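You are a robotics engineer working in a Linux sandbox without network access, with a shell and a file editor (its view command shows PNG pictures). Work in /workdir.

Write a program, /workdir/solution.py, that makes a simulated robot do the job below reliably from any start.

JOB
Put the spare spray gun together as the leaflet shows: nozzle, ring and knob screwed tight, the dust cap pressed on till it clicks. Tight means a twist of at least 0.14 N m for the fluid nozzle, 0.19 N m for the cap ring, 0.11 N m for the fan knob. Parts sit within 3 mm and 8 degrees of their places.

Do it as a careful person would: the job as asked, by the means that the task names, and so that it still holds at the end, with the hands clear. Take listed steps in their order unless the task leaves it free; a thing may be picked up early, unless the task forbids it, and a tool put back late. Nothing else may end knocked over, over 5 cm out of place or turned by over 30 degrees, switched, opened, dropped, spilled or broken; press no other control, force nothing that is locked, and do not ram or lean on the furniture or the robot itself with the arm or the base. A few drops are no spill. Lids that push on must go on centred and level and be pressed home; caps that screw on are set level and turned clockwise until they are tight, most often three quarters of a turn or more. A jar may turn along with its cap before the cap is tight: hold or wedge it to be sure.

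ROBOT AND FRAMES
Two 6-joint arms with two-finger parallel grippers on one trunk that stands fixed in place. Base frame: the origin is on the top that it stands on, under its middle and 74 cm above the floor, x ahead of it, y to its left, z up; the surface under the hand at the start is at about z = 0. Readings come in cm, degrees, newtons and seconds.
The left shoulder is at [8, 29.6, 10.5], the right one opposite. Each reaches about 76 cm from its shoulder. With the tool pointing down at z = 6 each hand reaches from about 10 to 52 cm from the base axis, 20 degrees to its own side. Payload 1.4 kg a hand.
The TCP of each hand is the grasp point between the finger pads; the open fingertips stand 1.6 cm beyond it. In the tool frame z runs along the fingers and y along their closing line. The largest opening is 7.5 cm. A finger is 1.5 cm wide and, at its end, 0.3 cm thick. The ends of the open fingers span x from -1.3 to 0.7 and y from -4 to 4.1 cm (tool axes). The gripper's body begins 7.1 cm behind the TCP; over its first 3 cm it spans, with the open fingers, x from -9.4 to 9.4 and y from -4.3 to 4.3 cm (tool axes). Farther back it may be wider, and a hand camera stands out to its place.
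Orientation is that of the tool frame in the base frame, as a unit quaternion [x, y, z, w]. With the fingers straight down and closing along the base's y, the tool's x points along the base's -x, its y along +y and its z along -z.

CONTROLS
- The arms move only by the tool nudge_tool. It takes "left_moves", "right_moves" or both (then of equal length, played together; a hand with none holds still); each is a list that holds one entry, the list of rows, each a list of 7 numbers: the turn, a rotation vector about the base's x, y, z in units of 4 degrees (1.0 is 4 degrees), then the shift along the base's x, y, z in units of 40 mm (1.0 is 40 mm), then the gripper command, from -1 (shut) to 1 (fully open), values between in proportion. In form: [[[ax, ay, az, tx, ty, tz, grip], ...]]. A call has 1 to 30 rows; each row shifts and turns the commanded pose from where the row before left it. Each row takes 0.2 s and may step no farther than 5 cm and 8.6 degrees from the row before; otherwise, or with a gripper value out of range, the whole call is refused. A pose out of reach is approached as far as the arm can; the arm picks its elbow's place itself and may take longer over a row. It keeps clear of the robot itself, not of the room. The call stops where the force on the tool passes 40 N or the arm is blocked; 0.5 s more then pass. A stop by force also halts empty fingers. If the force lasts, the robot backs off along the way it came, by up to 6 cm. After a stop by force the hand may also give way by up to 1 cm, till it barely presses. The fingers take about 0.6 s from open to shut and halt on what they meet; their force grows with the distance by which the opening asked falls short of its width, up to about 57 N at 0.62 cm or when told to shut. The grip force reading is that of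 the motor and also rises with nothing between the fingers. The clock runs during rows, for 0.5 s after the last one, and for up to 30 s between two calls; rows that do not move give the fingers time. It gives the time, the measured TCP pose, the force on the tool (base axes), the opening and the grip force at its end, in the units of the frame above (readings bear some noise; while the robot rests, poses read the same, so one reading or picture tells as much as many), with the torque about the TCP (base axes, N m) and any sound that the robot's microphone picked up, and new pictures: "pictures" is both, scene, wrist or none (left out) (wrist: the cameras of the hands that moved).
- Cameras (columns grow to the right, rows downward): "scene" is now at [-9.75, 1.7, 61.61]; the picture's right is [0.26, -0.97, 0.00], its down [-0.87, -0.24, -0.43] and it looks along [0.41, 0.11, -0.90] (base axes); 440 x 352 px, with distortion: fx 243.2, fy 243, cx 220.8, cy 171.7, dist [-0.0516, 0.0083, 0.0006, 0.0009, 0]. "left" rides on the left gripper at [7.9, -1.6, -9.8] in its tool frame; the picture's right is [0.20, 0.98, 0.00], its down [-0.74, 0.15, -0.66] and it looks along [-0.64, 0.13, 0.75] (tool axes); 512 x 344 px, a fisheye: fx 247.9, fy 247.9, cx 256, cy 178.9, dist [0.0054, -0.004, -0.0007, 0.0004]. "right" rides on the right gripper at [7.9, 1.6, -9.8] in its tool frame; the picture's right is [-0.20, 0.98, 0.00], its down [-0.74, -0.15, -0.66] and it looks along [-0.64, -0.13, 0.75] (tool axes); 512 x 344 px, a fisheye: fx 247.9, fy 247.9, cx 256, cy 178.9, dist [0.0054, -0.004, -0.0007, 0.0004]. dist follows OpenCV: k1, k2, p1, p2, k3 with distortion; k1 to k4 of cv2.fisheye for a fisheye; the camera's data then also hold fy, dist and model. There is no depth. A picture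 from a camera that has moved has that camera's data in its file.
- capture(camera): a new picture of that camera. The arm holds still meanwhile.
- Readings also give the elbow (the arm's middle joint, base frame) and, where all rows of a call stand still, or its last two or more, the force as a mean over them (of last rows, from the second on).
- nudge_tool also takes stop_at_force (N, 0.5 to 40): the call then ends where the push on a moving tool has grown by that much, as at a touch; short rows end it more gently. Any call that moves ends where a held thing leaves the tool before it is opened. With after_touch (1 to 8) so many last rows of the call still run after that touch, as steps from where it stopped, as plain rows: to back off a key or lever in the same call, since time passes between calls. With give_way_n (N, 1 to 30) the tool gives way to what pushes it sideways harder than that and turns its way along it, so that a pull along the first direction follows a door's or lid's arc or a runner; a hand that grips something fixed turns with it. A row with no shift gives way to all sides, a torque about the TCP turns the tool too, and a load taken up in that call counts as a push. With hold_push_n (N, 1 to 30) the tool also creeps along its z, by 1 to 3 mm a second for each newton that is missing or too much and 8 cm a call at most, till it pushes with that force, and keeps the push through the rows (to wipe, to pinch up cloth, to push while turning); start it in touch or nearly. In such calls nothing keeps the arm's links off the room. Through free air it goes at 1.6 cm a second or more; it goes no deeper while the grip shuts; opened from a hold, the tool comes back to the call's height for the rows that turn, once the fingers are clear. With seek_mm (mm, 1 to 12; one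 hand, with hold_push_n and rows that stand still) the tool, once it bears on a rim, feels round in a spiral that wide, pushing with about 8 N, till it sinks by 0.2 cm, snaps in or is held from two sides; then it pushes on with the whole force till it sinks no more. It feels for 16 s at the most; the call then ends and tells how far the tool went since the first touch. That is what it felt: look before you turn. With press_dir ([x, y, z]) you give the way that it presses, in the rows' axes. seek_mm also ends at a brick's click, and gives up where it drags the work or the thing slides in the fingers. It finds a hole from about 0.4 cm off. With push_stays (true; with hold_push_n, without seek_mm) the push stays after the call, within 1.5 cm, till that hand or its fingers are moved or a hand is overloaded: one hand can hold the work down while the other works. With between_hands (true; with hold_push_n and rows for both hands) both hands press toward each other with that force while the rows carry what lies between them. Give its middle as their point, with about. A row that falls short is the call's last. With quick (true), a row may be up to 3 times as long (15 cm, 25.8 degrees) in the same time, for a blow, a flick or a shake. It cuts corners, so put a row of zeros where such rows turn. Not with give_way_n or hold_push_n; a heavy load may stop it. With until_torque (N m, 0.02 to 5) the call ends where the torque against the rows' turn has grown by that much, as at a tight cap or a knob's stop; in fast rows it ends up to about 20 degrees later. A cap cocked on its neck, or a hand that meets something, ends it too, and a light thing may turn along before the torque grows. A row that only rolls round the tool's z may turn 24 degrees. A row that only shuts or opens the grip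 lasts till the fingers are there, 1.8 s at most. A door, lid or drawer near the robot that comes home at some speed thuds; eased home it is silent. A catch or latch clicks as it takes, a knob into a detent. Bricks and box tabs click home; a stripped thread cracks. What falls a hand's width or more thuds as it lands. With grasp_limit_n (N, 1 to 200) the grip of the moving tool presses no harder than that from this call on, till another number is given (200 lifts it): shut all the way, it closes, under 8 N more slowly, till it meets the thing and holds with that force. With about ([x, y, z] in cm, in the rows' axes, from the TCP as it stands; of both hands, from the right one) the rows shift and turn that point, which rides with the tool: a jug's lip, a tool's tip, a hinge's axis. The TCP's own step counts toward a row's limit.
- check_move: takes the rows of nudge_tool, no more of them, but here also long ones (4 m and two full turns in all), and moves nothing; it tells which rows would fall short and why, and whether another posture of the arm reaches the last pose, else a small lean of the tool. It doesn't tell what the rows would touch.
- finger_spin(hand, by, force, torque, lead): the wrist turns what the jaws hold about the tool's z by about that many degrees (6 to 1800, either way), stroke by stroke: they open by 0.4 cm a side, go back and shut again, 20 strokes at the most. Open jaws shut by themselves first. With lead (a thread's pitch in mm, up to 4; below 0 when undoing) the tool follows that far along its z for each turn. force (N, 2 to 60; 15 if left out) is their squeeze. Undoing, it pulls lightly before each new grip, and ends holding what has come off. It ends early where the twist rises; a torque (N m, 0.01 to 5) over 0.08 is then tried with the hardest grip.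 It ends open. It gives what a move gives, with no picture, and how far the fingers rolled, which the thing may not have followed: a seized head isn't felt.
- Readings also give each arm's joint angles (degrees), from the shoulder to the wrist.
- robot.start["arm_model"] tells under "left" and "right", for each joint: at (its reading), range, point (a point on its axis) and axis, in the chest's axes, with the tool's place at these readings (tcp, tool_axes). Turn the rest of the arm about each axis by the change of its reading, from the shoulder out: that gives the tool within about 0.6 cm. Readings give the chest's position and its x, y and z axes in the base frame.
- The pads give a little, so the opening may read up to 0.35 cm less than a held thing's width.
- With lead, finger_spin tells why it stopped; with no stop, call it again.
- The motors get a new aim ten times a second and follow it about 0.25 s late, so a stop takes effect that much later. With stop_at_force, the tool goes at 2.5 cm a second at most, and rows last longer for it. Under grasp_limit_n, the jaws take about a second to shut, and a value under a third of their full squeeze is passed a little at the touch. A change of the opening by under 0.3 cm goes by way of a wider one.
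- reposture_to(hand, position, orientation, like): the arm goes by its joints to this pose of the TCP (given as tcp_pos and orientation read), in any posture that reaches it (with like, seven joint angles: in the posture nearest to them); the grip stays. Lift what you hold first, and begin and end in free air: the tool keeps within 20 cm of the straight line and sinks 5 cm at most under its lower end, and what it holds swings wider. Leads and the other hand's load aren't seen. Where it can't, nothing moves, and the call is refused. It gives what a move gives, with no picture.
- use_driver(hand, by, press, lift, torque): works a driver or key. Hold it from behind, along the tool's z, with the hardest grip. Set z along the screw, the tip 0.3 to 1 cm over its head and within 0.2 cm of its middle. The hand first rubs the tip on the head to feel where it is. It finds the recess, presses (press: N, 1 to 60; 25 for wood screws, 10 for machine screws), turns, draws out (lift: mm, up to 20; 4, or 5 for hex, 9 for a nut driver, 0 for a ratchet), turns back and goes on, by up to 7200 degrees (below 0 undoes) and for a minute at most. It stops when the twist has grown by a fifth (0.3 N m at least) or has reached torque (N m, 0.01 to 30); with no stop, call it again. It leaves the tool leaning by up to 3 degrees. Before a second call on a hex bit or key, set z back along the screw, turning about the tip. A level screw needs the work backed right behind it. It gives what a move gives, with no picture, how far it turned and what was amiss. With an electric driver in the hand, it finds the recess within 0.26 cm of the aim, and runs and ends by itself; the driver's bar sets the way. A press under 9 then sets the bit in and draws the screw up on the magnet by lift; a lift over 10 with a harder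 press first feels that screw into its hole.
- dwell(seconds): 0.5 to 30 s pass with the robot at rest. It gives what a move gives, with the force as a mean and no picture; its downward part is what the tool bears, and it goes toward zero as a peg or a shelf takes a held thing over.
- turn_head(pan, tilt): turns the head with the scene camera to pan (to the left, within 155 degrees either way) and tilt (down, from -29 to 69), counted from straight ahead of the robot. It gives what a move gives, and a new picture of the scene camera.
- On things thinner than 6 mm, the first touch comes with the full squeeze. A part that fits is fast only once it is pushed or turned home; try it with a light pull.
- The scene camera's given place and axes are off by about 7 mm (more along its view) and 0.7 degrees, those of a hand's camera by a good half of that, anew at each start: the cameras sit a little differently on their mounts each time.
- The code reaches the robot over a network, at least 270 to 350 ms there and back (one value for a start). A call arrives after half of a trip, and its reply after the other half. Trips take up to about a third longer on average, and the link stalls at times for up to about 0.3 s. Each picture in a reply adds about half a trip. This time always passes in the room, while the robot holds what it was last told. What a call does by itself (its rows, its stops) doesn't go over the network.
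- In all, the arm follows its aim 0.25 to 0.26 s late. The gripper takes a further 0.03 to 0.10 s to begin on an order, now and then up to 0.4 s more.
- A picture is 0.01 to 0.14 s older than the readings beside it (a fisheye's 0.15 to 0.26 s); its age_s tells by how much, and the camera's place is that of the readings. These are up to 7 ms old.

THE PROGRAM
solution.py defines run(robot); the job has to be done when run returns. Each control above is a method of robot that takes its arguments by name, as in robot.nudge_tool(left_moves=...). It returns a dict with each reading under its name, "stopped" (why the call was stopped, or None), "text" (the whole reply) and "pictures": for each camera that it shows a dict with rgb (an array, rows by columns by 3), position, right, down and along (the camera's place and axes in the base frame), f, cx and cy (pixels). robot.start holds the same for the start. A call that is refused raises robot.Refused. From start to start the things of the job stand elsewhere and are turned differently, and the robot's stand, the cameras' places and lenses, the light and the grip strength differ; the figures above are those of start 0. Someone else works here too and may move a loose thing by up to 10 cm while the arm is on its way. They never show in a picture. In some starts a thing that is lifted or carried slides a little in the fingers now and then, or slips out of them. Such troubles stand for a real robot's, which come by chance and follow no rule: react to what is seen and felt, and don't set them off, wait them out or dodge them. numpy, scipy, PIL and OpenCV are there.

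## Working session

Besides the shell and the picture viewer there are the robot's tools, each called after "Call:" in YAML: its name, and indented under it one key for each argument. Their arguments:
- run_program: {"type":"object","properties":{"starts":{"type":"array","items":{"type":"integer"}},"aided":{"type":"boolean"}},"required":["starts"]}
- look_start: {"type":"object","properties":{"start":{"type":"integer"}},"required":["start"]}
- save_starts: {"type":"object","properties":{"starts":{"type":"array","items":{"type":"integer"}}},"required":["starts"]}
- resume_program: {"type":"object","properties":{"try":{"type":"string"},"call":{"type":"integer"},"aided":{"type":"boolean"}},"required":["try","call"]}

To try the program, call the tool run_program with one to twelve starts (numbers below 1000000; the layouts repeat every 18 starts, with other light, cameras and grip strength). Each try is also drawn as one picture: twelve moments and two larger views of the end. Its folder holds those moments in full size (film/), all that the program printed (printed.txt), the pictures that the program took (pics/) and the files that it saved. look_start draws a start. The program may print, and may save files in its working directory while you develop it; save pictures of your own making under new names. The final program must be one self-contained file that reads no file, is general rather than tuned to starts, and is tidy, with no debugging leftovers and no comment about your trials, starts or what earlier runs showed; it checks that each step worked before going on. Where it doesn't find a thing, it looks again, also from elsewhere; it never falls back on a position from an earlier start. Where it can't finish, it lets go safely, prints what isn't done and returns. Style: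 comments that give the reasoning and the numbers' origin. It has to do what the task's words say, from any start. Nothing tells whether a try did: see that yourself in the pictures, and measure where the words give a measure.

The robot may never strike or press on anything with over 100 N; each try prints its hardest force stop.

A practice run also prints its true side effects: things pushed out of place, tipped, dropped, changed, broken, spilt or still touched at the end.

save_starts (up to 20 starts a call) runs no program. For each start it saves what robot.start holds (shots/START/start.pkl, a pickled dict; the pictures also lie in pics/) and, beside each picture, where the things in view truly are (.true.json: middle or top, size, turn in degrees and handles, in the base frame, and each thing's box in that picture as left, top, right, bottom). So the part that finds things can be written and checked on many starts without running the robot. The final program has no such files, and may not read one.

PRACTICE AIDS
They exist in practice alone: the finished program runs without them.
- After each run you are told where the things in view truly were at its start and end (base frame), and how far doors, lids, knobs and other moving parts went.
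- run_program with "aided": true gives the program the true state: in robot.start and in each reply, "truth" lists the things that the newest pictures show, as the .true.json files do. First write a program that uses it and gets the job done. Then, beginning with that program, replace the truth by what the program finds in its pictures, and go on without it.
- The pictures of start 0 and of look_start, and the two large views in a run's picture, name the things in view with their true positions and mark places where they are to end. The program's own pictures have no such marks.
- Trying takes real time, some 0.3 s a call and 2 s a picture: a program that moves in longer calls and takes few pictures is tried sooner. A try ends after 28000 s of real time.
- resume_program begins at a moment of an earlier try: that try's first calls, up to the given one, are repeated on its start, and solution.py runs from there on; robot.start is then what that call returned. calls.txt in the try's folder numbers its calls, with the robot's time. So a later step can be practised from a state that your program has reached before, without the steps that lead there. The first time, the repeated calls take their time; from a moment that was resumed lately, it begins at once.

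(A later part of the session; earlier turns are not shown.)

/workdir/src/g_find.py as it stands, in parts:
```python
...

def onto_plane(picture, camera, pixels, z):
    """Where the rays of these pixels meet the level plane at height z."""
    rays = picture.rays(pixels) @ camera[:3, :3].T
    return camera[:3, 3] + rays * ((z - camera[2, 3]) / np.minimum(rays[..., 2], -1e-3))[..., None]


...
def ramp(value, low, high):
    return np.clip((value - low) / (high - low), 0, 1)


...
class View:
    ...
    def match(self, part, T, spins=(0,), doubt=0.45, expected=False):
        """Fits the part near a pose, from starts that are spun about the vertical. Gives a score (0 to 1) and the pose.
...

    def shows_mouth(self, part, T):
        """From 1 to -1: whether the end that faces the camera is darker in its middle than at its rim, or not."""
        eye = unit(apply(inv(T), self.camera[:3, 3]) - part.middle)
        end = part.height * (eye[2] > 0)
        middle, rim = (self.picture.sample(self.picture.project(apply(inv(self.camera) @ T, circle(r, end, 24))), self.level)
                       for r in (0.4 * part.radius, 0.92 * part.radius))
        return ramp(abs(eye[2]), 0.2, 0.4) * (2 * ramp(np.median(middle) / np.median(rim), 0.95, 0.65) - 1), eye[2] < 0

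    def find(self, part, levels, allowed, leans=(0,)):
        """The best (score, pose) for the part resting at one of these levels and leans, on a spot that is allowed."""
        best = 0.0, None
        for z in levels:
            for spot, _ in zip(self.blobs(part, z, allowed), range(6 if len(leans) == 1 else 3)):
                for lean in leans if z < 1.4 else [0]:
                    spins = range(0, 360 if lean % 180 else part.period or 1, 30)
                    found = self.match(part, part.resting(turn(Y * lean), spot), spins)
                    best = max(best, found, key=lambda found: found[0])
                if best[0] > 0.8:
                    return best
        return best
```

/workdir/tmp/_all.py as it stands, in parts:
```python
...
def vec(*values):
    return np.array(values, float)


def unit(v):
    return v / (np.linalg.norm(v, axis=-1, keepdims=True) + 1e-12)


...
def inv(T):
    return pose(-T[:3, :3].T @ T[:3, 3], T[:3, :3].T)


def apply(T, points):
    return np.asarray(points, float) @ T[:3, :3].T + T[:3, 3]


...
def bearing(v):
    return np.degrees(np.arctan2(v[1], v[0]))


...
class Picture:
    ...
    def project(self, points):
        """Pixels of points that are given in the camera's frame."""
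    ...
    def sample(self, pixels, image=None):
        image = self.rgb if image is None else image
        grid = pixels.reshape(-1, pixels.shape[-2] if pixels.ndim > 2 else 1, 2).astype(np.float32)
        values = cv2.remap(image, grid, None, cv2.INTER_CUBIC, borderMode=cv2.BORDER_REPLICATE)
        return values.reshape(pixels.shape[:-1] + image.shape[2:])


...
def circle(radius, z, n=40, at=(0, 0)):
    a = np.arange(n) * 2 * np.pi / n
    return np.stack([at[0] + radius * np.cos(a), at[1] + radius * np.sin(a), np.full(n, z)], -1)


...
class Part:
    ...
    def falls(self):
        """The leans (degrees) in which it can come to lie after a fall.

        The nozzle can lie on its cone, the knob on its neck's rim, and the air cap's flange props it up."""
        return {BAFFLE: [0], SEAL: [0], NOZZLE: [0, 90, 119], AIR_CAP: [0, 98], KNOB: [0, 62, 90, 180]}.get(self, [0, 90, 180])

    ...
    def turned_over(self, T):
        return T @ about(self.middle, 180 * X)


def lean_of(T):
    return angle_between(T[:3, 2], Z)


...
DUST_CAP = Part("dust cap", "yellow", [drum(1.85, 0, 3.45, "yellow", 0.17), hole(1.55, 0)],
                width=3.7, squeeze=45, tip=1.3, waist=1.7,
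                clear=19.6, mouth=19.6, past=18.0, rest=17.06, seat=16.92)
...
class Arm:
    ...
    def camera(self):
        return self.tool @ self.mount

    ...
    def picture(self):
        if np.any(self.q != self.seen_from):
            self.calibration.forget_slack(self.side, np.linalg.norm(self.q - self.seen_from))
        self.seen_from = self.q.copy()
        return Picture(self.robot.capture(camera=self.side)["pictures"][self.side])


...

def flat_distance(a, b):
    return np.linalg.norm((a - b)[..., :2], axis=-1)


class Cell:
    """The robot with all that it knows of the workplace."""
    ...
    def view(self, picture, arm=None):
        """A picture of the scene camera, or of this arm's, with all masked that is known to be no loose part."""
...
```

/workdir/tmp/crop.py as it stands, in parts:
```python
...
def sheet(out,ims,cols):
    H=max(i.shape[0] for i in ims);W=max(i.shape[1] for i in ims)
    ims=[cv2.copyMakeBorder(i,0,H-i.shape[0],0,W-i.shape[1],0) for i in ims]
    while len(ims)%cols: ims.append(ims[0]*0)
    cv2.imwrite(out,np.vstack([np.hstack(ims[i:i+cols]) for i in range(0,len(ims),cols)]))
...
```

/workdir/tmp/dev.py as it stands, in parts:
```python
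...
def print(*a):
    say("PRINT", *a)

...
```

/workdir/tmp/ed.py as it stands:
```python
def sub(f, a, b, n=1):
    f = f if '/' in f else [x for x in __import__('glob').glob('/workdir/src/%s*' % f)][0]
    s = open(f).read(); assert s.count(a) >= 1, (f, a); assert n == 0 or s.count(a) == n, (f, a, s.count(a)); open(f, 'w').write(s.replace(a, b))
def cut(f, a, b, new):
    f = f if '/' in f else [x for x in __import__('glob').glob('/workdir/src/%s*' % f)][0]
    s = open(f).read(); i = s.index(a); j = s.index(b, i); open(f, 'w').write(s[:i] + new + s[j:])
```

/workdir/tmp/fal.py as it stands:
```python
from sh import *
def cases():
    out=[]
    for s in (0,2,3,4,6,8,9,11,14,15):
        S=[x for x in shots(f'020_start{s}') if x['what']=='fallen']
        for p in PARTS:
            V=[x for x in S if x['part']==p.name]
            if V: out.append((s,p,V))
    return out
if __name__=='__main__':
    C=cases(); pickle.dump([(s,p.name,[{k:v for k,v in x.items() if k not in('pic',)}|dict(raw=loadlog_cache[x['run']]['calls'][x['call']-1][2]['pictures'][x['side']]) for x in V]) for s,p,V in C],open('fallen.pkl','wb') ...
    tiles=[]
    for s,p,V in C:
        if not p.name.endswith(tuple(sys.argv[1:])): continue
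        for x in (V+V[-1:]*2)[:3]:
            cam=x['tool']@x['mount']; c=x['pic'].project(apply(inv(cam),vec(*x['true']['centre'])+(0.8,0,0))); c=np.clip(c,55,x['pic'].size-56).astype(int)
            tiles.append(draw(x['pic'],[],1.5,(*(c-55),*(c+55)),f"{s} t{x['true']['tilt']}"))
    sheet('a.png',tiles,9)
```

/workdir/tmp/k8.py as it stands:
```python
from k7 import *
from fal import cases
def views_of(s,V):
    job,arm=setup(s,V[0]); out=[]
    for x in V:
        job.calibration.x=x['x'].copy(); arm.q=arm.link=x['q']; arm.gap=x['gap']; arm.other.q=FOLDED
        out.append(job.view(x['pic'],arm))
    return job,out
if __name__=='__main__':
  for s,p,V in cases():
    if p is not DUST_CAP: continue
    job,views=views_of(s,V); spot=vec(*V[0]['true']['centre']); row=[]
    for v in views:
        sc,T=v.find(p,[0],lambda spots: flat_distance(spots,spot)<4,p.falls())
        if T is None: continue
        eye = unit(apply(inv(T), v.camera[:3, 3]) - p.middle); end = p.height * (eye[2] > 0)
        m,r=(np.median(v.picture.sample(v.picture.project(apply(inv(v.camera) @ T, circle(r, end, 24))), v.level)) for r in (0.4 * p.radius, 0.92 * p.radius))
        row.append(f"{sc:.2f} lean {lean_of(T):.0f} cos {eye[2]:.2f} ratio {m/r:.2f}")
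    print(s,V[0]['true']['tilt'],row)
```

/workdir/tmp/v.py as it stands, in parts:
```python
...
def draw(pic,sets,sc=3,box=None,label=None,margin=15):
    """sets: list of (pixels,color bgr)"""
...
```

```bash
cd /workdir; cat src/b_fit.py; sed -n 1,40p src/a_geom.py; cat tmp/k10.py; ls runs
```

```text
# ---------------------------------------------------------------- fitting shapes to edges

class Contour:
    """Points along the visible edges of a shape, with their outward normals in the picture."""

    def __init__(self, picture, pieces, T, others=(), spacing=2.5):
        eye = inv(T)[:3, 3]
        points, tangents, owners = [np.zeros((0, 3))], [np.zeros((0, 3))], []
        for piece in pieces:
            if isinstance(piece, Solid):
                if not piece.traced:
                    continue
                corners = piece.outline(eye)
            elif piece.faces(eye):
                corners = piece.points
            else:
                continue
            corners = np.vstack([corners, corners[:1]])
            rays = unit(corners - eye)
            along = np.r_[0, np.cumsum(np.linalg.norm(np.diff(rays, axis=0), axis=1))] * picture.f[0]
            at = np.arange(0.5, max(along[-1] // spacing, 16)) * along[-1] / max(along[-1] // spacing, 16)
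            i = np.searchsorted(along, at) - 1
            step = corners[i + 1] - corners[i]
            points.append(corners[i] + step * ((at - along[i]) / (along[i + 1] - along[i]))[:, None])
            outward = np.cross(rays[0], rays[1]) @ (piece.middle - eye) < 0
            tangents.append(unit(step) * (1 if outward else -1))
            owners += [piece] * len(at)
        points, tangents, owners = np.vstack(points), np.vstack(tangents), np.array(owners, object)
        seen = apply(T, points)
        pixels = picture.project(seen)
        t = unit(picture.project(apply(T, points + 0.01 * tangents)) - pixels)
        normals = np.stack([-t[:, 1], t[:, 0]], -1)
        # An edge counts where its own piece shows just inside it, and other material just outside.
        scene = [(pieces, T), *others]
        distance = np.linalg.norm(seen, axis=1)
        inner_depth, inner = first_hit(scene, picture.rays(pixels - 0.8 * normals))
        outer_depth, outer = first_hit(scene, picture.rays(pixels + 1.8 * normals))
        keep = picture.inside(pixels)
        for i, piece in enumerate(owners):
            if isinstance(piece, Solid):
                keep[i] &= inner[i] is piece and outer_depth[i] > distance[i] - 0.6
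                keep[i] &= outer[i] is None or outer[i].material != piece.material
            else:
                keep[i] &= min(inner_depth[i], outer_depth[i]) > distance[i] - 0.6
        self.points, self.pixels, self.normals = points[keep], pixels[keep], normals[keep]
        self.owners = owners[keep]
        self.materials = np.array([piece.material for piece in self.owners], str)


def edges_along(picture, contour, reach):
    """The four strongest colour steps within reach of each point: offsets (px) and strengths (0 to 1)."""
    steps = np.arange(-reach - 1.5, reach + 1.51, 0.5)
    n = contour.normals[:, None]
    line = contour.pixels[:, None] + steps[:, None] * n
    colours = sum(picture.sample(line + side * n[..., ::-1] * (1, -1)) for side in (-0.9, 0, 0.9)) / 3
    # Steps are judged against the local brightness, so that shade does not hide an edge.
    slope = np.linalg.norm(colours[:, 3:] + colours[:, 2:-1] - colours[:, 1:-2] - colours[:, :-3], axis=-1) / 2
    a, b, c = slope[:, :-2], slope[:, 1:-1], slope[:, 2:]
    offset = (steps[2:-3] + 0.25) + 0.25 * (a - c) / np.minimum(a - 2 * b + c, -1e-6)
    level = b / (9 + 0.04 * colours[:, 2:-3].mean(-1))
    strength = np.where((b > a) & (b >= c), level ** 2 / (1 + level ** 2), 0)
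    strength *= np.minimum(1, 1.8 * b / (b.max(1, keepdims=True) + 1e-6)) ** 0.5
    best = np.argsort(-strength, axis=1)[:, :4]
    return np.take_along_axis(offset, best, 1), np.take_along_axis(strength, best, 1)


def match_edges(offsets, strengths, expected, width):
    """For each point the likeliest edge near its expected offset, and how much to trust it."""
    likely = strengths * np.exp(-0.5 * ((offsets - expected[:, None]) / width) ** 2)
    pick = likely.argmax(1)[:, None]
    top = np.take_along_axis(likely, pick, 1)[:, 0]
    trust = top * top / (likely.sum(1) + 0.08) / (top + 0.25)
    return np.take_along_axis(offsets, pick, 1)[:, 0], trust


def pixel_jacobian(picture, contour, T, pivot):
    """Pixels along each normal for a shift (cm) and a turn (degrees) about the pivot, in the shape's axes."""
    seen = apply(T, contour.points)
    by_shift = np.stack([((picture.project(seen + 0.01 * T[:3, i]) - contour.pixels) * contour.normals).sum(1)
                         for i in range(3)], -1) / 0.01
    return np.hstack([by_shift, np.radians(np.cross(contour.points - pivot, by_shift))])


def moved(T, step, pivot):
    return T @ pose(step[:3]) @ about(pivot, step[3:])


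def difference(T0, T, pivot):
    D = inv(T0) @ T
    return np.r_[apply(D, pivot) - pivot, rotvec(D)]


def turned_spread(axes, spread):
    """The covariance of shifts and turns whose spreads are given along these axes (columns)."""
    both = np.kron(np.eye(2), axes)
    return both @ np.diag(np.square(spread)) @ both.T


class Fit:
    """The pose of a shape in a picture that best lays its edges on the picture's.

    spread: how far the pose may be from the prior (three shifts in cm, three turns in degrees).
    support: the share of the outline that lies on an edge; cov: the uncertainty that remains."""

    def __init__(self, picture, pieces, prior, spread, others=(), pivot=(0, 0, 0), start=None, reach=6):
        pivot = np.asarray(pivot, float)
        spread = np.asarray(spread, float)
        stiffness = np.linalg.inv(spread) if spread.ndim == 2 else np.diag(1 / spread ** 2)
        self.T = prior if start is None else start
        self.support, self.count, self.cov = 0.0, 0, np.linalg.inv(stiffness)
        for reach, widths in ((reach, np.geomspace(reach / 2, 1.2, 6)), (3, (1.2, 1, 0.8)), (2, (0.8, 0.7, 0.7))):
            self.contour = Contour(picture, pieces, self.T, others)
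            if len(self.contour.points) < 8:
                self.support = 0.0
                return
            offsets, strengths = edges_along(picture, self.contour, reach)
            J = pixel_jacobian(picture, self.contour, self.T, pivot)
            off, step = difference(prior, self.T, pivot), np.zeros(6)
            for width in np.repeat(widths, 2):
                found, trust = match_edges(offsets, strengths, J @ step, width)
                # Neighbouring points err alike, so each counts as if it were good to 1 px only.
                H = (J.T * trust) @ J + stiffness
                step = np.linalg.solve(H, J.T @ (trust * found) - stiffness @ off)
            self.T = moved(self.T, step, pivot)
        self.errors, self.trust = found - J @ step, trust
        self.support, self.count, self.cov = float(np.mean(np.minimum(trust / 0.5, 1))), len(trust), np.linalg.inv(H)

    @property
    def evidence(self):
        """Points on an edge speak for a pose, and points off one twice as much against it."""
        return self.count * (self.support - 2 / 3)


def slide_to_edges(picture, pieces, T, others=(), reach=24, likeness=None):
    """The pose turned about the camera to where the outline meets most edges: a start for Fit.

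    likeness maps a material to a picture of how well each pixel suits it."""
    contour = Contour(picture, pieces, T, others, spacing=3.5)
    if len(contour.points) < 8:
        return T
    soft = cv2.GaussianBlur(picture.rgb, (0, 0), 1.0)
    scale = 9 + 0.04 * soft.mean(-1, keepdims=True)
    gx, gy = (cv2.Sobel(soft, cv2.CV_32F, *d, ksize=3) / 4 / scale for d in ((1, 0), (0, 1)))
    pad = reach + 4
    side = 2 * reach + 1
    gx, gy = (np.pad(g, ((pad, pad), (pad, pad), (0, 0))) for g in (gx, gy))
    likeness = {name: np.pad(image, pad) for name, image in (likeness or {}).items()}
    score = np.zeros((side, side))

    def window(image, pixel):
        u, v = np.rint(pixel).astype(int) + 4
        return image[v:v + side, u:u + side]

    for pixel, n, material in zip(contour.pixels, contour.normals, contour.materials):
        level = ((window(gx, pixel) * n[0] + window(gy, pixel) * n[1]) ** 2).sum(-1)
        score += level / (1 + level)
        if material in likeness:
            score += window(likeness[material], pixel - 2.5 * n) - window(likeness[material], pixel + 2.5 * n)
    shifts = np.moveaxis(np.mgrid[-reach:reach + 1, -reach:reach + 1], 0, -1)[..., ::-1]
    score *= 1 - 0.1 * (shifts ** 2).sum(-1) / reach ** 2
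    shift = shifts[np.unravel_index(score.argmax(), score.shape)]
    middle = contour.pixels.mean(0)
    return pose(R=turn(swing(picture.rays(middle), picture.rays(middle + shift)))) @ T
from copy import copy
from functools import lru_cache

import cv2
import numpy as np
from scipy.sparse.csgraph import dijkstra
from scipy.spatial import ConvexHull
from scipy.spatial.distance import cdist
from scipy.spatial.transform import Rotation

X, Y, Z = np.eye(3)


# ---------------------------------------------------------------- poses (4 x 4, cm)

def vec(*values):
    return np.array(values, float)


def unit(v):
    return v / (np.linalg.norm(v, axis=-1, keepdims=True) + 1e-12)


def turn(rotvec_deg):
    return Rotation.from_rotvec(rotvec_deg, degrees=True).as_matrix()


def rotvec(R):
    return Rotation.from_matrix(R[:3, :3]).as_rotvec(degrees=True)


def pose(p=(0, 0, 0), R=np.eye(3)):
    T = np.eye(4)
    T[:3, :3], T[:3, 3] = R, p
    return T


def inv(T):
    return pose(-T[:3, :3].T @ T[:3, 3], T[:3, :3].T)

# replay run 007 pictures through the filter
from v import *
import time
for s in (7,2,17):
    L=loadlog(f'007_start{s}')
    rb=type('R',(),dict(start=L['start']))
    c=Cell(rb); print(c.find_fixtures(Picture(L['start']['pictures']['scene'])))
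    n={'left':0,'right':0}
    for name,kw,r in L['calls']:
        a=c.arms[r['side']=='right']; a.link=r['aim']+5*(r['aim']-np.array(r[a.side+'_joint angles'])[Chain.JOINTS])*-1 if 'friction' not in r else a.link; a.read(r)
        if not r['pictures'] or 'friction' in r: continue
        rb.capture=lambda **k:r
        t=time.time(); p=a.picture(); k=n[a.side]; n[a.side]+=1
        if k<3: c.sight_fingers(a,p)
        e=inv(a.camera)@c.gun; f=c.sight_gun(a,p,(36,16,10,6)[min(k,3)])
        if k<9 or f is None: print(s,a.side,k,f and (round(f.support,2),f.count,difference(e,f.T,GUN_PIVOT)),round(c.calibration.last,1),c.calibration.x[:3],round(time.time()-t,2))
002_start1
003_start7
004_start7
005_start7
006_start7
007_start0
007_start10
007_start17
007_start2
007_start7
007_start9
008_start15
008_start4
008_start7
008_start9
010_start11
010_start15
010_start4
010_start7
010_start8
010_start9
011_start1
011_start11
011_start4
011_start7
011_start8
011_start9
012_start0
012_start1
012_start10
012_start11
012_start13
012_start14
012_start17
012_start2
012_start3
012_start4
012_start7
012_start8
013_start14
014_start14
015_start14
016_start0
016_start1
016_start10
016_start11
016_start12
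016_start13
016_start2
016_start4
016_start5
016_start6
016_start7
016_start9
017_start7
018_start11
018_start2
018_start5
018_start7
019_start1
019_start11
019_start12
019_start16
019_start3
019_start7
020_start0
020_start11
020_start14
020_start15
020_start2
020_start3
020_start4
020_start6
020_start8
020_start9
```

```bash
cd /workdir; cat tmp/k7.py tmp/sh.py tmp/v.py; cat tmp/dryall.sh; sed -n 1,200p tmp/dry.py | head -120
```

```text
from sh import *
import time
class R: pass
def setup(s,x):
    r=R(); r.start=loadlog(x['run'])['start']; job=Job(r); job.calibration.x=x['x'].copy(); job.leaflet=x['leaflet']; job.note_gun(); job.room.put('leaflet',LEAFLET_ROOM,job.leaflet)
    L=loadlog(x['run']); tr={}
    for rep in [L['start']]+[c[2] for c in L['calls'][:x['call']]]:
        t=rep.get('truth') or []
        for y in (t['things'] if isinstance(t,dict) else t): tr[y['name']]=y
    for p in PARTS:
        if p.name in tr: job.note(p,pose(vec(*tr[p.name]['centre'])-p.middle))
    arm=job.arms[x['side']=='right']; arm.q=arm.link=x['q']; return job,arm
if __name__=='__main__':
  for s,call,goal in ((8,60,None),(11,39,FOLDED),(6,132,FOLDED)):
    x=[x for x in shots(f'020_start{s}') if x['what']=='fallen' and x['call']<=call][-1]
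    job,arm=setup(s,x)
    if goal is None: goal=arm.postures([shifted(grip_on(AIR_CAP,job.places[AIR_CAP],-107,30),5.5*Z)],None)[0]
    print(s,arm.q,arm.tool[:3,3],arm.clearance(np.array([arm.q,goal])),job.gun[:3,3])
    print('  line',arm.clearance(between(arm.q,goal,1)).round(1))
    up=arm.solve(np.array([shifted(arm.tool,l*Z) for l in range(0,24,3)]),arm.q); print('  up',arm.clearance(up[0]).round(1),up[1].round(0))
    for n in job.room.things: print('   ',n,arm.clearance(arm.q,[m for m in [*job.room.things,'table'] if m!=n]).round(1),end='')
    print()
    for m in (2.5,1.5):
        t=time.time(); w=route(arm.clearance,arm.q,goal,arm.chain.low,arm.chain.high,m); print('  ',m,None if w is None else len(w),round(time.time()-t,1))
from dims import *
BY={p.name:p for p in PARTS}
def shots(run):
    L=loadlog(run); out=[]
    for s in L['extra']:
        s=dict(s); n,kw,r=L['calls'][s['call']-1]; s['pic']=Picture(r['pictures'][s['side']]); s['truth']=r.get('truth'); s['run']=run; out.append(s)
    return out
def partpose(s):
    cam=s['tool']@s['mount']
    if s['what'] in('held','gripped'): return inv(s['mount'])@s['held']
    if s['what']=='table': return inv(cam)@s['place']
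    return inv(cam)@s['gun']@s['fitted'][s['part']]
def tile(s,half=45,sc=3,dots=True):
    p=BY[s['part']]; T=partpose(s); pic=s['pic']; c=pic.project(apply(T,p.middle)); c=np.clip(c,half,pic.size-half-1).astype(int)
    con=Contour(pic,p.pieces,T,[(fingers(round(s['gap'],1)),inv(s['mount']))],spacing=4)
    return draw(pic,[(con.pixels,(0,255,0))] if dots else [],sc,(*(c-half),*(c+half)),f"{s['call']} {s['what']}")
if __name__=='__main__':
    S=[s for r in sys.argv[1].split(',') for s in shots(r) if len(sys.argv)<3 or s['part'].endswith(sys.argv[2])]
    half=int(sys.argv[3]) if len(sys.argv)>3 else 45
    sheet('/workdir/tmp/a.png',[tile(s,half,int(round(125/half))) for s in S],6)
import sys,json,pickle,glob,os
sys.path.insert(0,'/workdir/tmp')
from crop import crop,sheet
_src=''.join(open(f).read() for f in sorted(glob.glob('/workdir/src/[a-y]_*.py')))
exec(compile(_src,'/workdir/tmp/_all.py','exec'))
open('/workdir/tmp/_all.py','w').write(_src)
np.set_printoptions(precision=2,suppress=True,linewidth=170)
def load(path):
    path=path.replace('.png','')
    d=json.load(open(path+'.json')); d['rgb']=cv2.imread(path+'.png')[...,::-1].copy()
    p=Picture(d); p.name=path; return p
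def start(s): return pickle.load(open(f'/workdir/shots/{s}/start.pkl','rb'))
def draw(pic,sets,sc=3,box=None,label=None,margin=15):
    """sets: list of (pixels,color bgr)"""
    allp=np.vstack([s[0] for s in sets]+[np.zeros((0,2))])
    if box is None:
        if len(allp)==0: box=(0,0,*pic.size.astype(int))
        else:
            lo=np.maximum(allp.min(0)-margin,0).astype(int); hi=np.minimum(allp.max(0)+margin,pic.size).astype(int); box=(*lo,*hi)
    x0,y0,x1,y1=box
    im=cv2.resize(np.clip(pic.rgb,0,255).astype(np.uint8)[y0:y1,x0:x1,::-1],None,fx=sc,fy=sc,interpolation=cv2.INTER_CUBIC)
    for px,col in sets:
        for u,v in px:
            cv2.circle(im,(int(((u-x0+.5)*sc-.5)*16),int(((v-y0+.5)*sc-.5)*16)),12 if sc>2 else 8,col,-1,cv2.LINE_AA,4)
    if pic.fisheye: im=im[::-1,::-1].copy()
    if label: cv2.putText(im,label,(3,12),0,0.4,(0,255,255),1)
    return im
def loadlog(run):
    L=pickle.load(open(f'/workdir/runs/{run}/log.pkl','rb'))
    for r in [L['start']]+[c[2] for c in L['calls']]:
        for v in r['pictures'].values(): v['rgb']=cv2.imdecode(v['rgb'],cv2.IMREAD_UNCHANGED)
    return L
COLS=[(200,60,0),(0,0,220),(0,150,0),(160,0,160),(0,150,200),(80,80,80)]
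def plot(series,title='',size=(260,200),lim=None):
    im=np.full((size[1],size[0],3),255,np.uint8); A=np.vstack([np.c_[x,y] for x,y in series])
    lo,hi=(A.min(0),A.max(0)) if lim is None else map(np.array,lim); pad=(hi-lo)*.06+1e-6; lo=lo-pad; hi=hi+pad
    f=lambda p:((np.array(p,float)-lo)/(hi-lo)*size*(1,-1)+(0,size[1])).astype(int)
    for k in (0,1):
        st=10**np.floor(np.log10((hi-lo)[k]/2.5)); st*=5 if (hi-lo)[k]/st>15 else 2 if (hi-lo)[k]/st>8 else 1
        for t in np.arange(np.ceil(lo[k]/st)*st,hi[k],st):
            a,b=(f((t,lo[1])),f((t,hi[1]))) if k==0 else (f((lo[0],t)),f((hi[0],t)))
            cv2.line(im,tuple(a),tuple(b),(225,225,225),1); cv2.putText(im,f'{t:.3g}' if abs(t)>1e-9 else '0',tuple(a+(2,-2)),0,.3,(90,90,90),1)
    for (x,y),c in zip(series,COLS*9):
        P=f(np.c_[x,y]); cv2.polylines(im,[P.reshape(-1,1,2)],False,c,1,cv2.LINE_AA)
        for p in P: cv2.circle(im,tuple(p),2,c,-1)
    cv2.putText(im,title,(30,12),0,.4,(0,0,0),1); return cv2.copyMakeBorder(im,1,1,1,1,0)
cd /workdir/tmp; sed "s#os.chdir('/tmp')#os.makedirs('/tmp/b',exist_ok=True); os.chdir('/tmp/b')#" dry2.py > dry3.py
python dry2.py 0 1 2 3 4 5 6 7 8 | grep -v "is on\|put together" > o1.txt & python dry3.py 9 10 11 12 13 14 15 16 17 | grep -v "is on\|put together" > o2.txt; wait; cat o1.txt o2.txt | uniq -c | cut -c1-200 | head -45
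# kinematic dry run: follows rows exactly; pictures are the start's
import pickle,sys,copy,json,numpy as np,os
sys.path.insert(0,'/workdir'); os.chdir('/tmp')
import solution as S
from scipy.spatial.transform import Rotation as Rot
class Rb:
    class Refused(Exception): pass
    def __init__(s,n):
        s.start=pickle.load(open(f'/workdir/shots/{n}/start.pkl','rb')); s.c={h:S.Chain(s.start,h) for h in('left','right')}
        s.start['truth']=[t for c in ('scene','left','right') for t in json.load(open(f'/workdir/shots/{n}/pics/000_{c}.true.json'))['things']]
        s.q={h:c.at.copy() for h,c in s.c.items()}; s.g={h:7.5 for h in s.c}; s.n=0; s.rows=0
    def reply(s):
        r=dict(s.start); r['stopped']=None; r['time_s']=s.n*0.9+s.rows*.2; r['pictures']={}
        for h,c in s.c.items():
            T=c.forward(s.q[h])[0][0]; r[h+'_tcp_pos']=T[:3,3]; r[h+'_orientation']=Rot.from_matrix(T[:3,:3]).as_quat(); r[h+'_joint angles']=np.insert(s.q[h],2,0); r[h+'_finger_gap']=s.g[h]
        return r
    def capture(s,camera): return dict(pictures={camera:s.start['pictures'][camera]})
    def nudge_tool(s,**k):
        s.n+=1
        for h,c in s.c.items():
            for row in k.get(h+'_moves',[[]])[0]:
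                row=np.array(row); s.rows+=1; assert np.linalg.norm(row[:3])*4<=8.6 and np.linalg.norm(row[3:6])*4<=5,row
                T=c.forward(s.q[h])[0][0]; T=S.pose(T[:3,3]+row[3:6]*4,S.turn(row[:3]*4)@T[:3,:3])
                q,m=c.inverse(T,s.q[h]); s.q[h]=q[0]; s.g[h]=(row[6]+1)*3.75
                if not m[0] or (q[0]<c.low).any() or (q[0]>c.high).any(): print('LIMIT',h,q)
        return s.reply()
for n in sys.argv[1:]:
    r=Rb(n); S.run(r); print('calls',r.n,'rows',r.rows)
```

```bash
cd /workdir; cp -r src tmp/src_v4; cat > tmp/e1.py <<'E'
import sys; sys.path.insert(0,'/workdir/tmp')
from ed import *
cut('g_', '    def shows_mouth(', '    def find(self', '''    def shows_top(self, part, T):
        """From 1 to -1: whether the end of a cup that faces the camera looks as it should, closed or open, or not.

        The middle of its mouth is 0.3 to 0.55 times as bright as the rim, that of its closed end 0.85 to 1.05 times."""
        eye = unit(apply(inv(T), self.camera[:3, 3]) - part.middle)
        rings = (circle(share * part.radius, part.height * (eye[2] > 0), 24) for share in (0.4, 0.92))
        middle, rim = (np.median(self.picture.sample(self.picture.project(apply(inv(self.camera) @ T, ring)), self.level))
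                       for ring in rings)
        return np.sign(eye[2]) * ramp(abs(eye[2]), 0.2, 0.4) * (2 * ramp(middle / rim, 0.55, 0.85) - 1)

''')
sub('g_', 'def shows_top(', 'def right_way_round(')
open('/workdir/src/g_find.py','a').write('''

def likeliest_lie(part, views, levels, leans, spot):
    """The (score, pose) for a part near a spot that suits all these views best."""
    def near(spots):
        return flat_distance(spots, spot) < 4

    guesses = [view.find(part, levels, near, [lean]) for view in views for lean in leans]
    best = 0.0, None
    for T in [T for score, T in guesses if score > 0.15]:
        found = [view.match(part, T, doubt=0.5, expected=True) for view in views]
        score, T = np.mean([score for score, _ in found]), max(found, key=lambda found: found[0])[1]
        if score and part is DUST_CAP:
            vote = np.mean([view.right_way_round(part, seen) for view, (score, seen) in zip(views, found) if score])
            T = part.turned_over(T) if vote < 0 else T
        best = max(best, (score, T), key=lambda found: found[0])
    return best
''')
sub('i_', '''def flat_distance(a, b):
    return np.linalg.norm((a - b)[..., :2], axis=-1)


''', '')
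sub('g_', '''def onto_plane(''', '''def flat_distance(a, b):
    return np.linalg.norm((a - b)[..., :2], axis=-1)


def onto_plane(''')
E
python tmp/e1.py; cat > tmp/k11.py <<'E'
from k8 import *
import time
for s,p,V in cases():
    if not p.name.endswith(tuple(sys.argv[1:])): continue
    job,views=views_of(s,V); spot=vec(*V[0]['true']['centre']); t=time.time()
    sc,T=likeliest_lie(p,views,[0],p.falls(),spot)
    print(s,p.name,len(V),'true tilt',V[0]['true']['tilt'],'yaw',V[0]['true']['yaw'],f'| {sc:.2f}', None if T is None else f"lean {lean_of(T):.0f} dir {bearing(T[:,2]):.0f} off {apply(T,p.middle)-spot}", f'{time.time()-t:.1f}s',flush=True)
E
cd tmp; (python k11.py nozzle "air cap" > o1.txt &  python k11.py knob ring "dust cap" > o2.txt; wait); sort -k2,3 -s o1.txt o2.txt
```

```text
3 air cap 3 true tilt 0 yaw -105.0 | 1.00 lean 0 dir 13 off [-0.13  0.78 -0.25] 2.0s
4 air cap 2 true tilt 98 yaw 25.0 | 0.83 lean 98 dir -77 off [ 0.26  0.13 -0.01] 1.2s
6 air cap 2 true tilt 0 yaw -118.0 | 0.00 None 0.0s
9 air cap 3 true tilt 0 yaw -17.0 | 0.66 lean 0 dir 32 off [ 0.88 -0.07 -0.22] 1.2s
11 air cap 2 true tilt 133 yaw -176.0 | 0.46 lean 1 dir -162 off [0.11 0.5  0.16] 1.3s
14 air cap 2 true tilt 0 yaw -166.0 | 0.99 lean 0 dir 47 off [ 0.26 -0.34 -0.25] 1.2s
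15 air cap 3 true tilt 98 yaw 24.0 | 0.56 lean 97 dir -160 off [ 1.35 -0.09  0.06] 1.9s
0 cap ring 1 true tilt 0 yaw 56.0 | 0.99 lean 0 dir 57 off [ 1.17 -0.22 -0.06] 0.4s
2 cap ring 2 true tilt 180 yaw -55.0 | 0.95 lean 180 dir -169 off [-0.1  -0.82 -0.13] 1.0s
3 cap ring 1 true tilt 0 yaw -93.0 | 0.88 lean 1 dir 83 off [0.64 0.73 0.02] 0.4s
4 cap ring 2 true tilt 180 yaw -143.0 | 0.97 lean 180 dir -134 off [ 0.84  0.32 -0.1 ] 0.9s
6 cap ring 1 true tilt 0 yaw -121.0 | 0.91 lean 0 dir 19 off [ 0.96 -0.28 -0.09] 0.4s
8 cap ring 3 true tilt 180 yaw 34.0 | 0.86 lean 179 dir -44 off [-0.54 -0.28 -0.09] 1.7s
9 cap ring 2 true tilt 0 yaw -110.0 | 1.00 lean 0 dir -29 off [ 0.51 -0.31 -0.15] 1.0s
11 cap ring 2 true tilt 0 yaw 28.0 | 1.00 lean 0 dir 77 off [ 0.06  0.19 -0.12] 1.0s
15 cap ring 2 true tilt 0 yaw -116.0 | 1.00 lean 0 dir -132 off [ 1.13 -0.5  -0.  ] 0.9s
0 dust cap 3 true tilt 180 yaw 6.0 | 0.84 lean 180 dir 139 off [ 1.05 -0.31 -0.12] 1.6s
3 dust cap 2 true tilt 180 yaw 16.0 | 0.47 lean 180 dir -36 off [ 0.74  0.86 -0.31] 0.4s
4 dust cap 2 true tilt 180 yaw 23.0 | 0.80 lean 179 dir -80 off [0.18 0.34 0.05] 0.9s
6 dust cap 1 true tilt 180 yaw 57.0 | 0.98 lean 179 dir -148 off [ 0.25 -0.26  0.15] 0.4s
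8 dust cap 2 true tilt 180 yaw -84.0 | 0.97 lean 179 dir -109 off [-1.18 -0.43  0.06] 0.9s
9 dust cap 1 true tilt 0 yaw 166.0 | 0.98 lean 0 dir -9 off [ 0.68  0.15 -0.04] 0.4s
11 dust cap 3 true tilt 180 yaw -65.0 | 0.93 lean 179 dir 24 off [0.17 0.   0.11] 1.6s
14 dust cap 3 true tilt 90 yaw -49.0 | 0.93 lean 90 dir 41 off [ 0.42 -0.37 -0.22] 1.5s
15 dust cap 3 true tilt 0 yaw 153.0 | 0.99 lean 0 dir 163 off [ 1.22 -0.33  0.03] 1.5s
0 fan knob 3 true tilt 90 yaw 154.0 | 0.88 lean 90 dir -115 off [ 1.14  0.06 -0.18] 2.4s
2 fan knob 3 true tilt 0 yaw -88.0 | 0.64 lean 0 dir -27 off [ 1.63 -0.77 -0.17] 1.5s
3 fan knob 2 true tilt 180 yaw 127.0 | 0.00 None 0.0s
4 fan knob 3 true tilt 62 yaw -116.0 | 0.87 lean 62 dir -95 off [ 0.97  0.45 -0.03] 2.5s
6 fan knob 2 true tilt 180 yaw -7.0 | 0.48 lean 180 dir -38 off [ 0.84 -0.87 -0.11] 0.7s
8 fan knob 2 true tilt 180 yaw 99.0 | 0.49 lean 180 dir -57 off [-1.08 -0.58 -0.13] 0.6s
9 fan knob 3 true tilt 90 yaw -102.0 | 0.94 lean 90 dir 165 off [ 0.53 -0.35 -0.14] 2.5s
14 fan knob 2 true tilt 90 yaw -157.0 | 0.87 lean 90 dir 114 off [ 0.51  0.11 -0.2 ] 1.4s
15 fan knob 2 true tilt 90 yaw 8.0 | 0.89 lean 90 dir -83 off [ 0.95 -0.07 -0.23] 1.4s
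0 fluid nozzle 1 true tilt 119 yaw 133.0 | 0.80 lean 119 dir -47 off [ 1.25  0.06 -0.08] 0.9s
2 fluid nozzle 3 true tilt 90 yaw 103.0 | 0.78 lean 90 dir 11 off [ 1.8  -0.83 -0.03] 2.7s
3 fluid nozzle 2 true tilt 90 yaw 89.0 | 0.78 lean 90 dir 2 off [-0.67  0.75 -0.1 ] 1.3s
4 fluid nozzle 2 true tilt 59 yaw 64.0 | 0.00 None 4.7s
9 fluid nozzle 2 true tilt 118 yaw -26.0 | 0.79 lean 119 dir -135 off [1.08 0.68 0.03] 1.9s
11 fluid nozzle 2 true tilt 90 yaw 66.0 | 0.45 lean 90 dir 155 off [-0.17 -0.36 -0.01] 0.9s
14 fluid nozzle 1 true tilt 0 yaw 34.0 | 0.84 lean 0 dir -30 off [ 0.53 -0.37 -0.06] 1.1s
15 fluid nozzle 3 true tilt 119 yaw 22.0 | 0.84 lean 119 dir 96 off [ 1.19  0.38 -0.  ] 2.5s
```

```bash
cd /workdir/tmp; cat > k12.py <<'E'
from k8 import *
tiles=[]
for s,p,V in cases():
    if (s,p.name[-4:]) in ((6,' cap'),(3,'knob'),(4,'zzle'),(11,' cap')) and p is not DUST_CAP:
        for x in V:
            cam=x['tool']@x['mount']; c=x['pic'].project(apply(inv(cam),vec(*x['true']['centre'])))
            tiles.append(draw(x['pic'],[(c[None],(0,0,255))],0.8,(0,0,512,344),f"{s} {p.name} t{x['true']['tilt']} {x['true']['centre']}"))
sheet('a.png',tiles,4)
E
python k12.py; grep -n "flat_distance(a, b)" ../src/*.py; grep -n "likeliest_lie\|right_way_round" ../src/*.py
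```

```text
../src/g_find.py:9:def flat_distance(a, b):
../src/i_cell.py:47:            if flat_distance(a, b) < 9:
../src/g_find.py:229:    def right_way_round(self, part, T):
../src/g_find.py:253:def likeliest_lie(part, views, levels, leans, spot):
../src/g_find.py:264:            vote = np.mean([view.right_way_round(part, seen) for view, (score, seen) in zip(views, found) if score])
```

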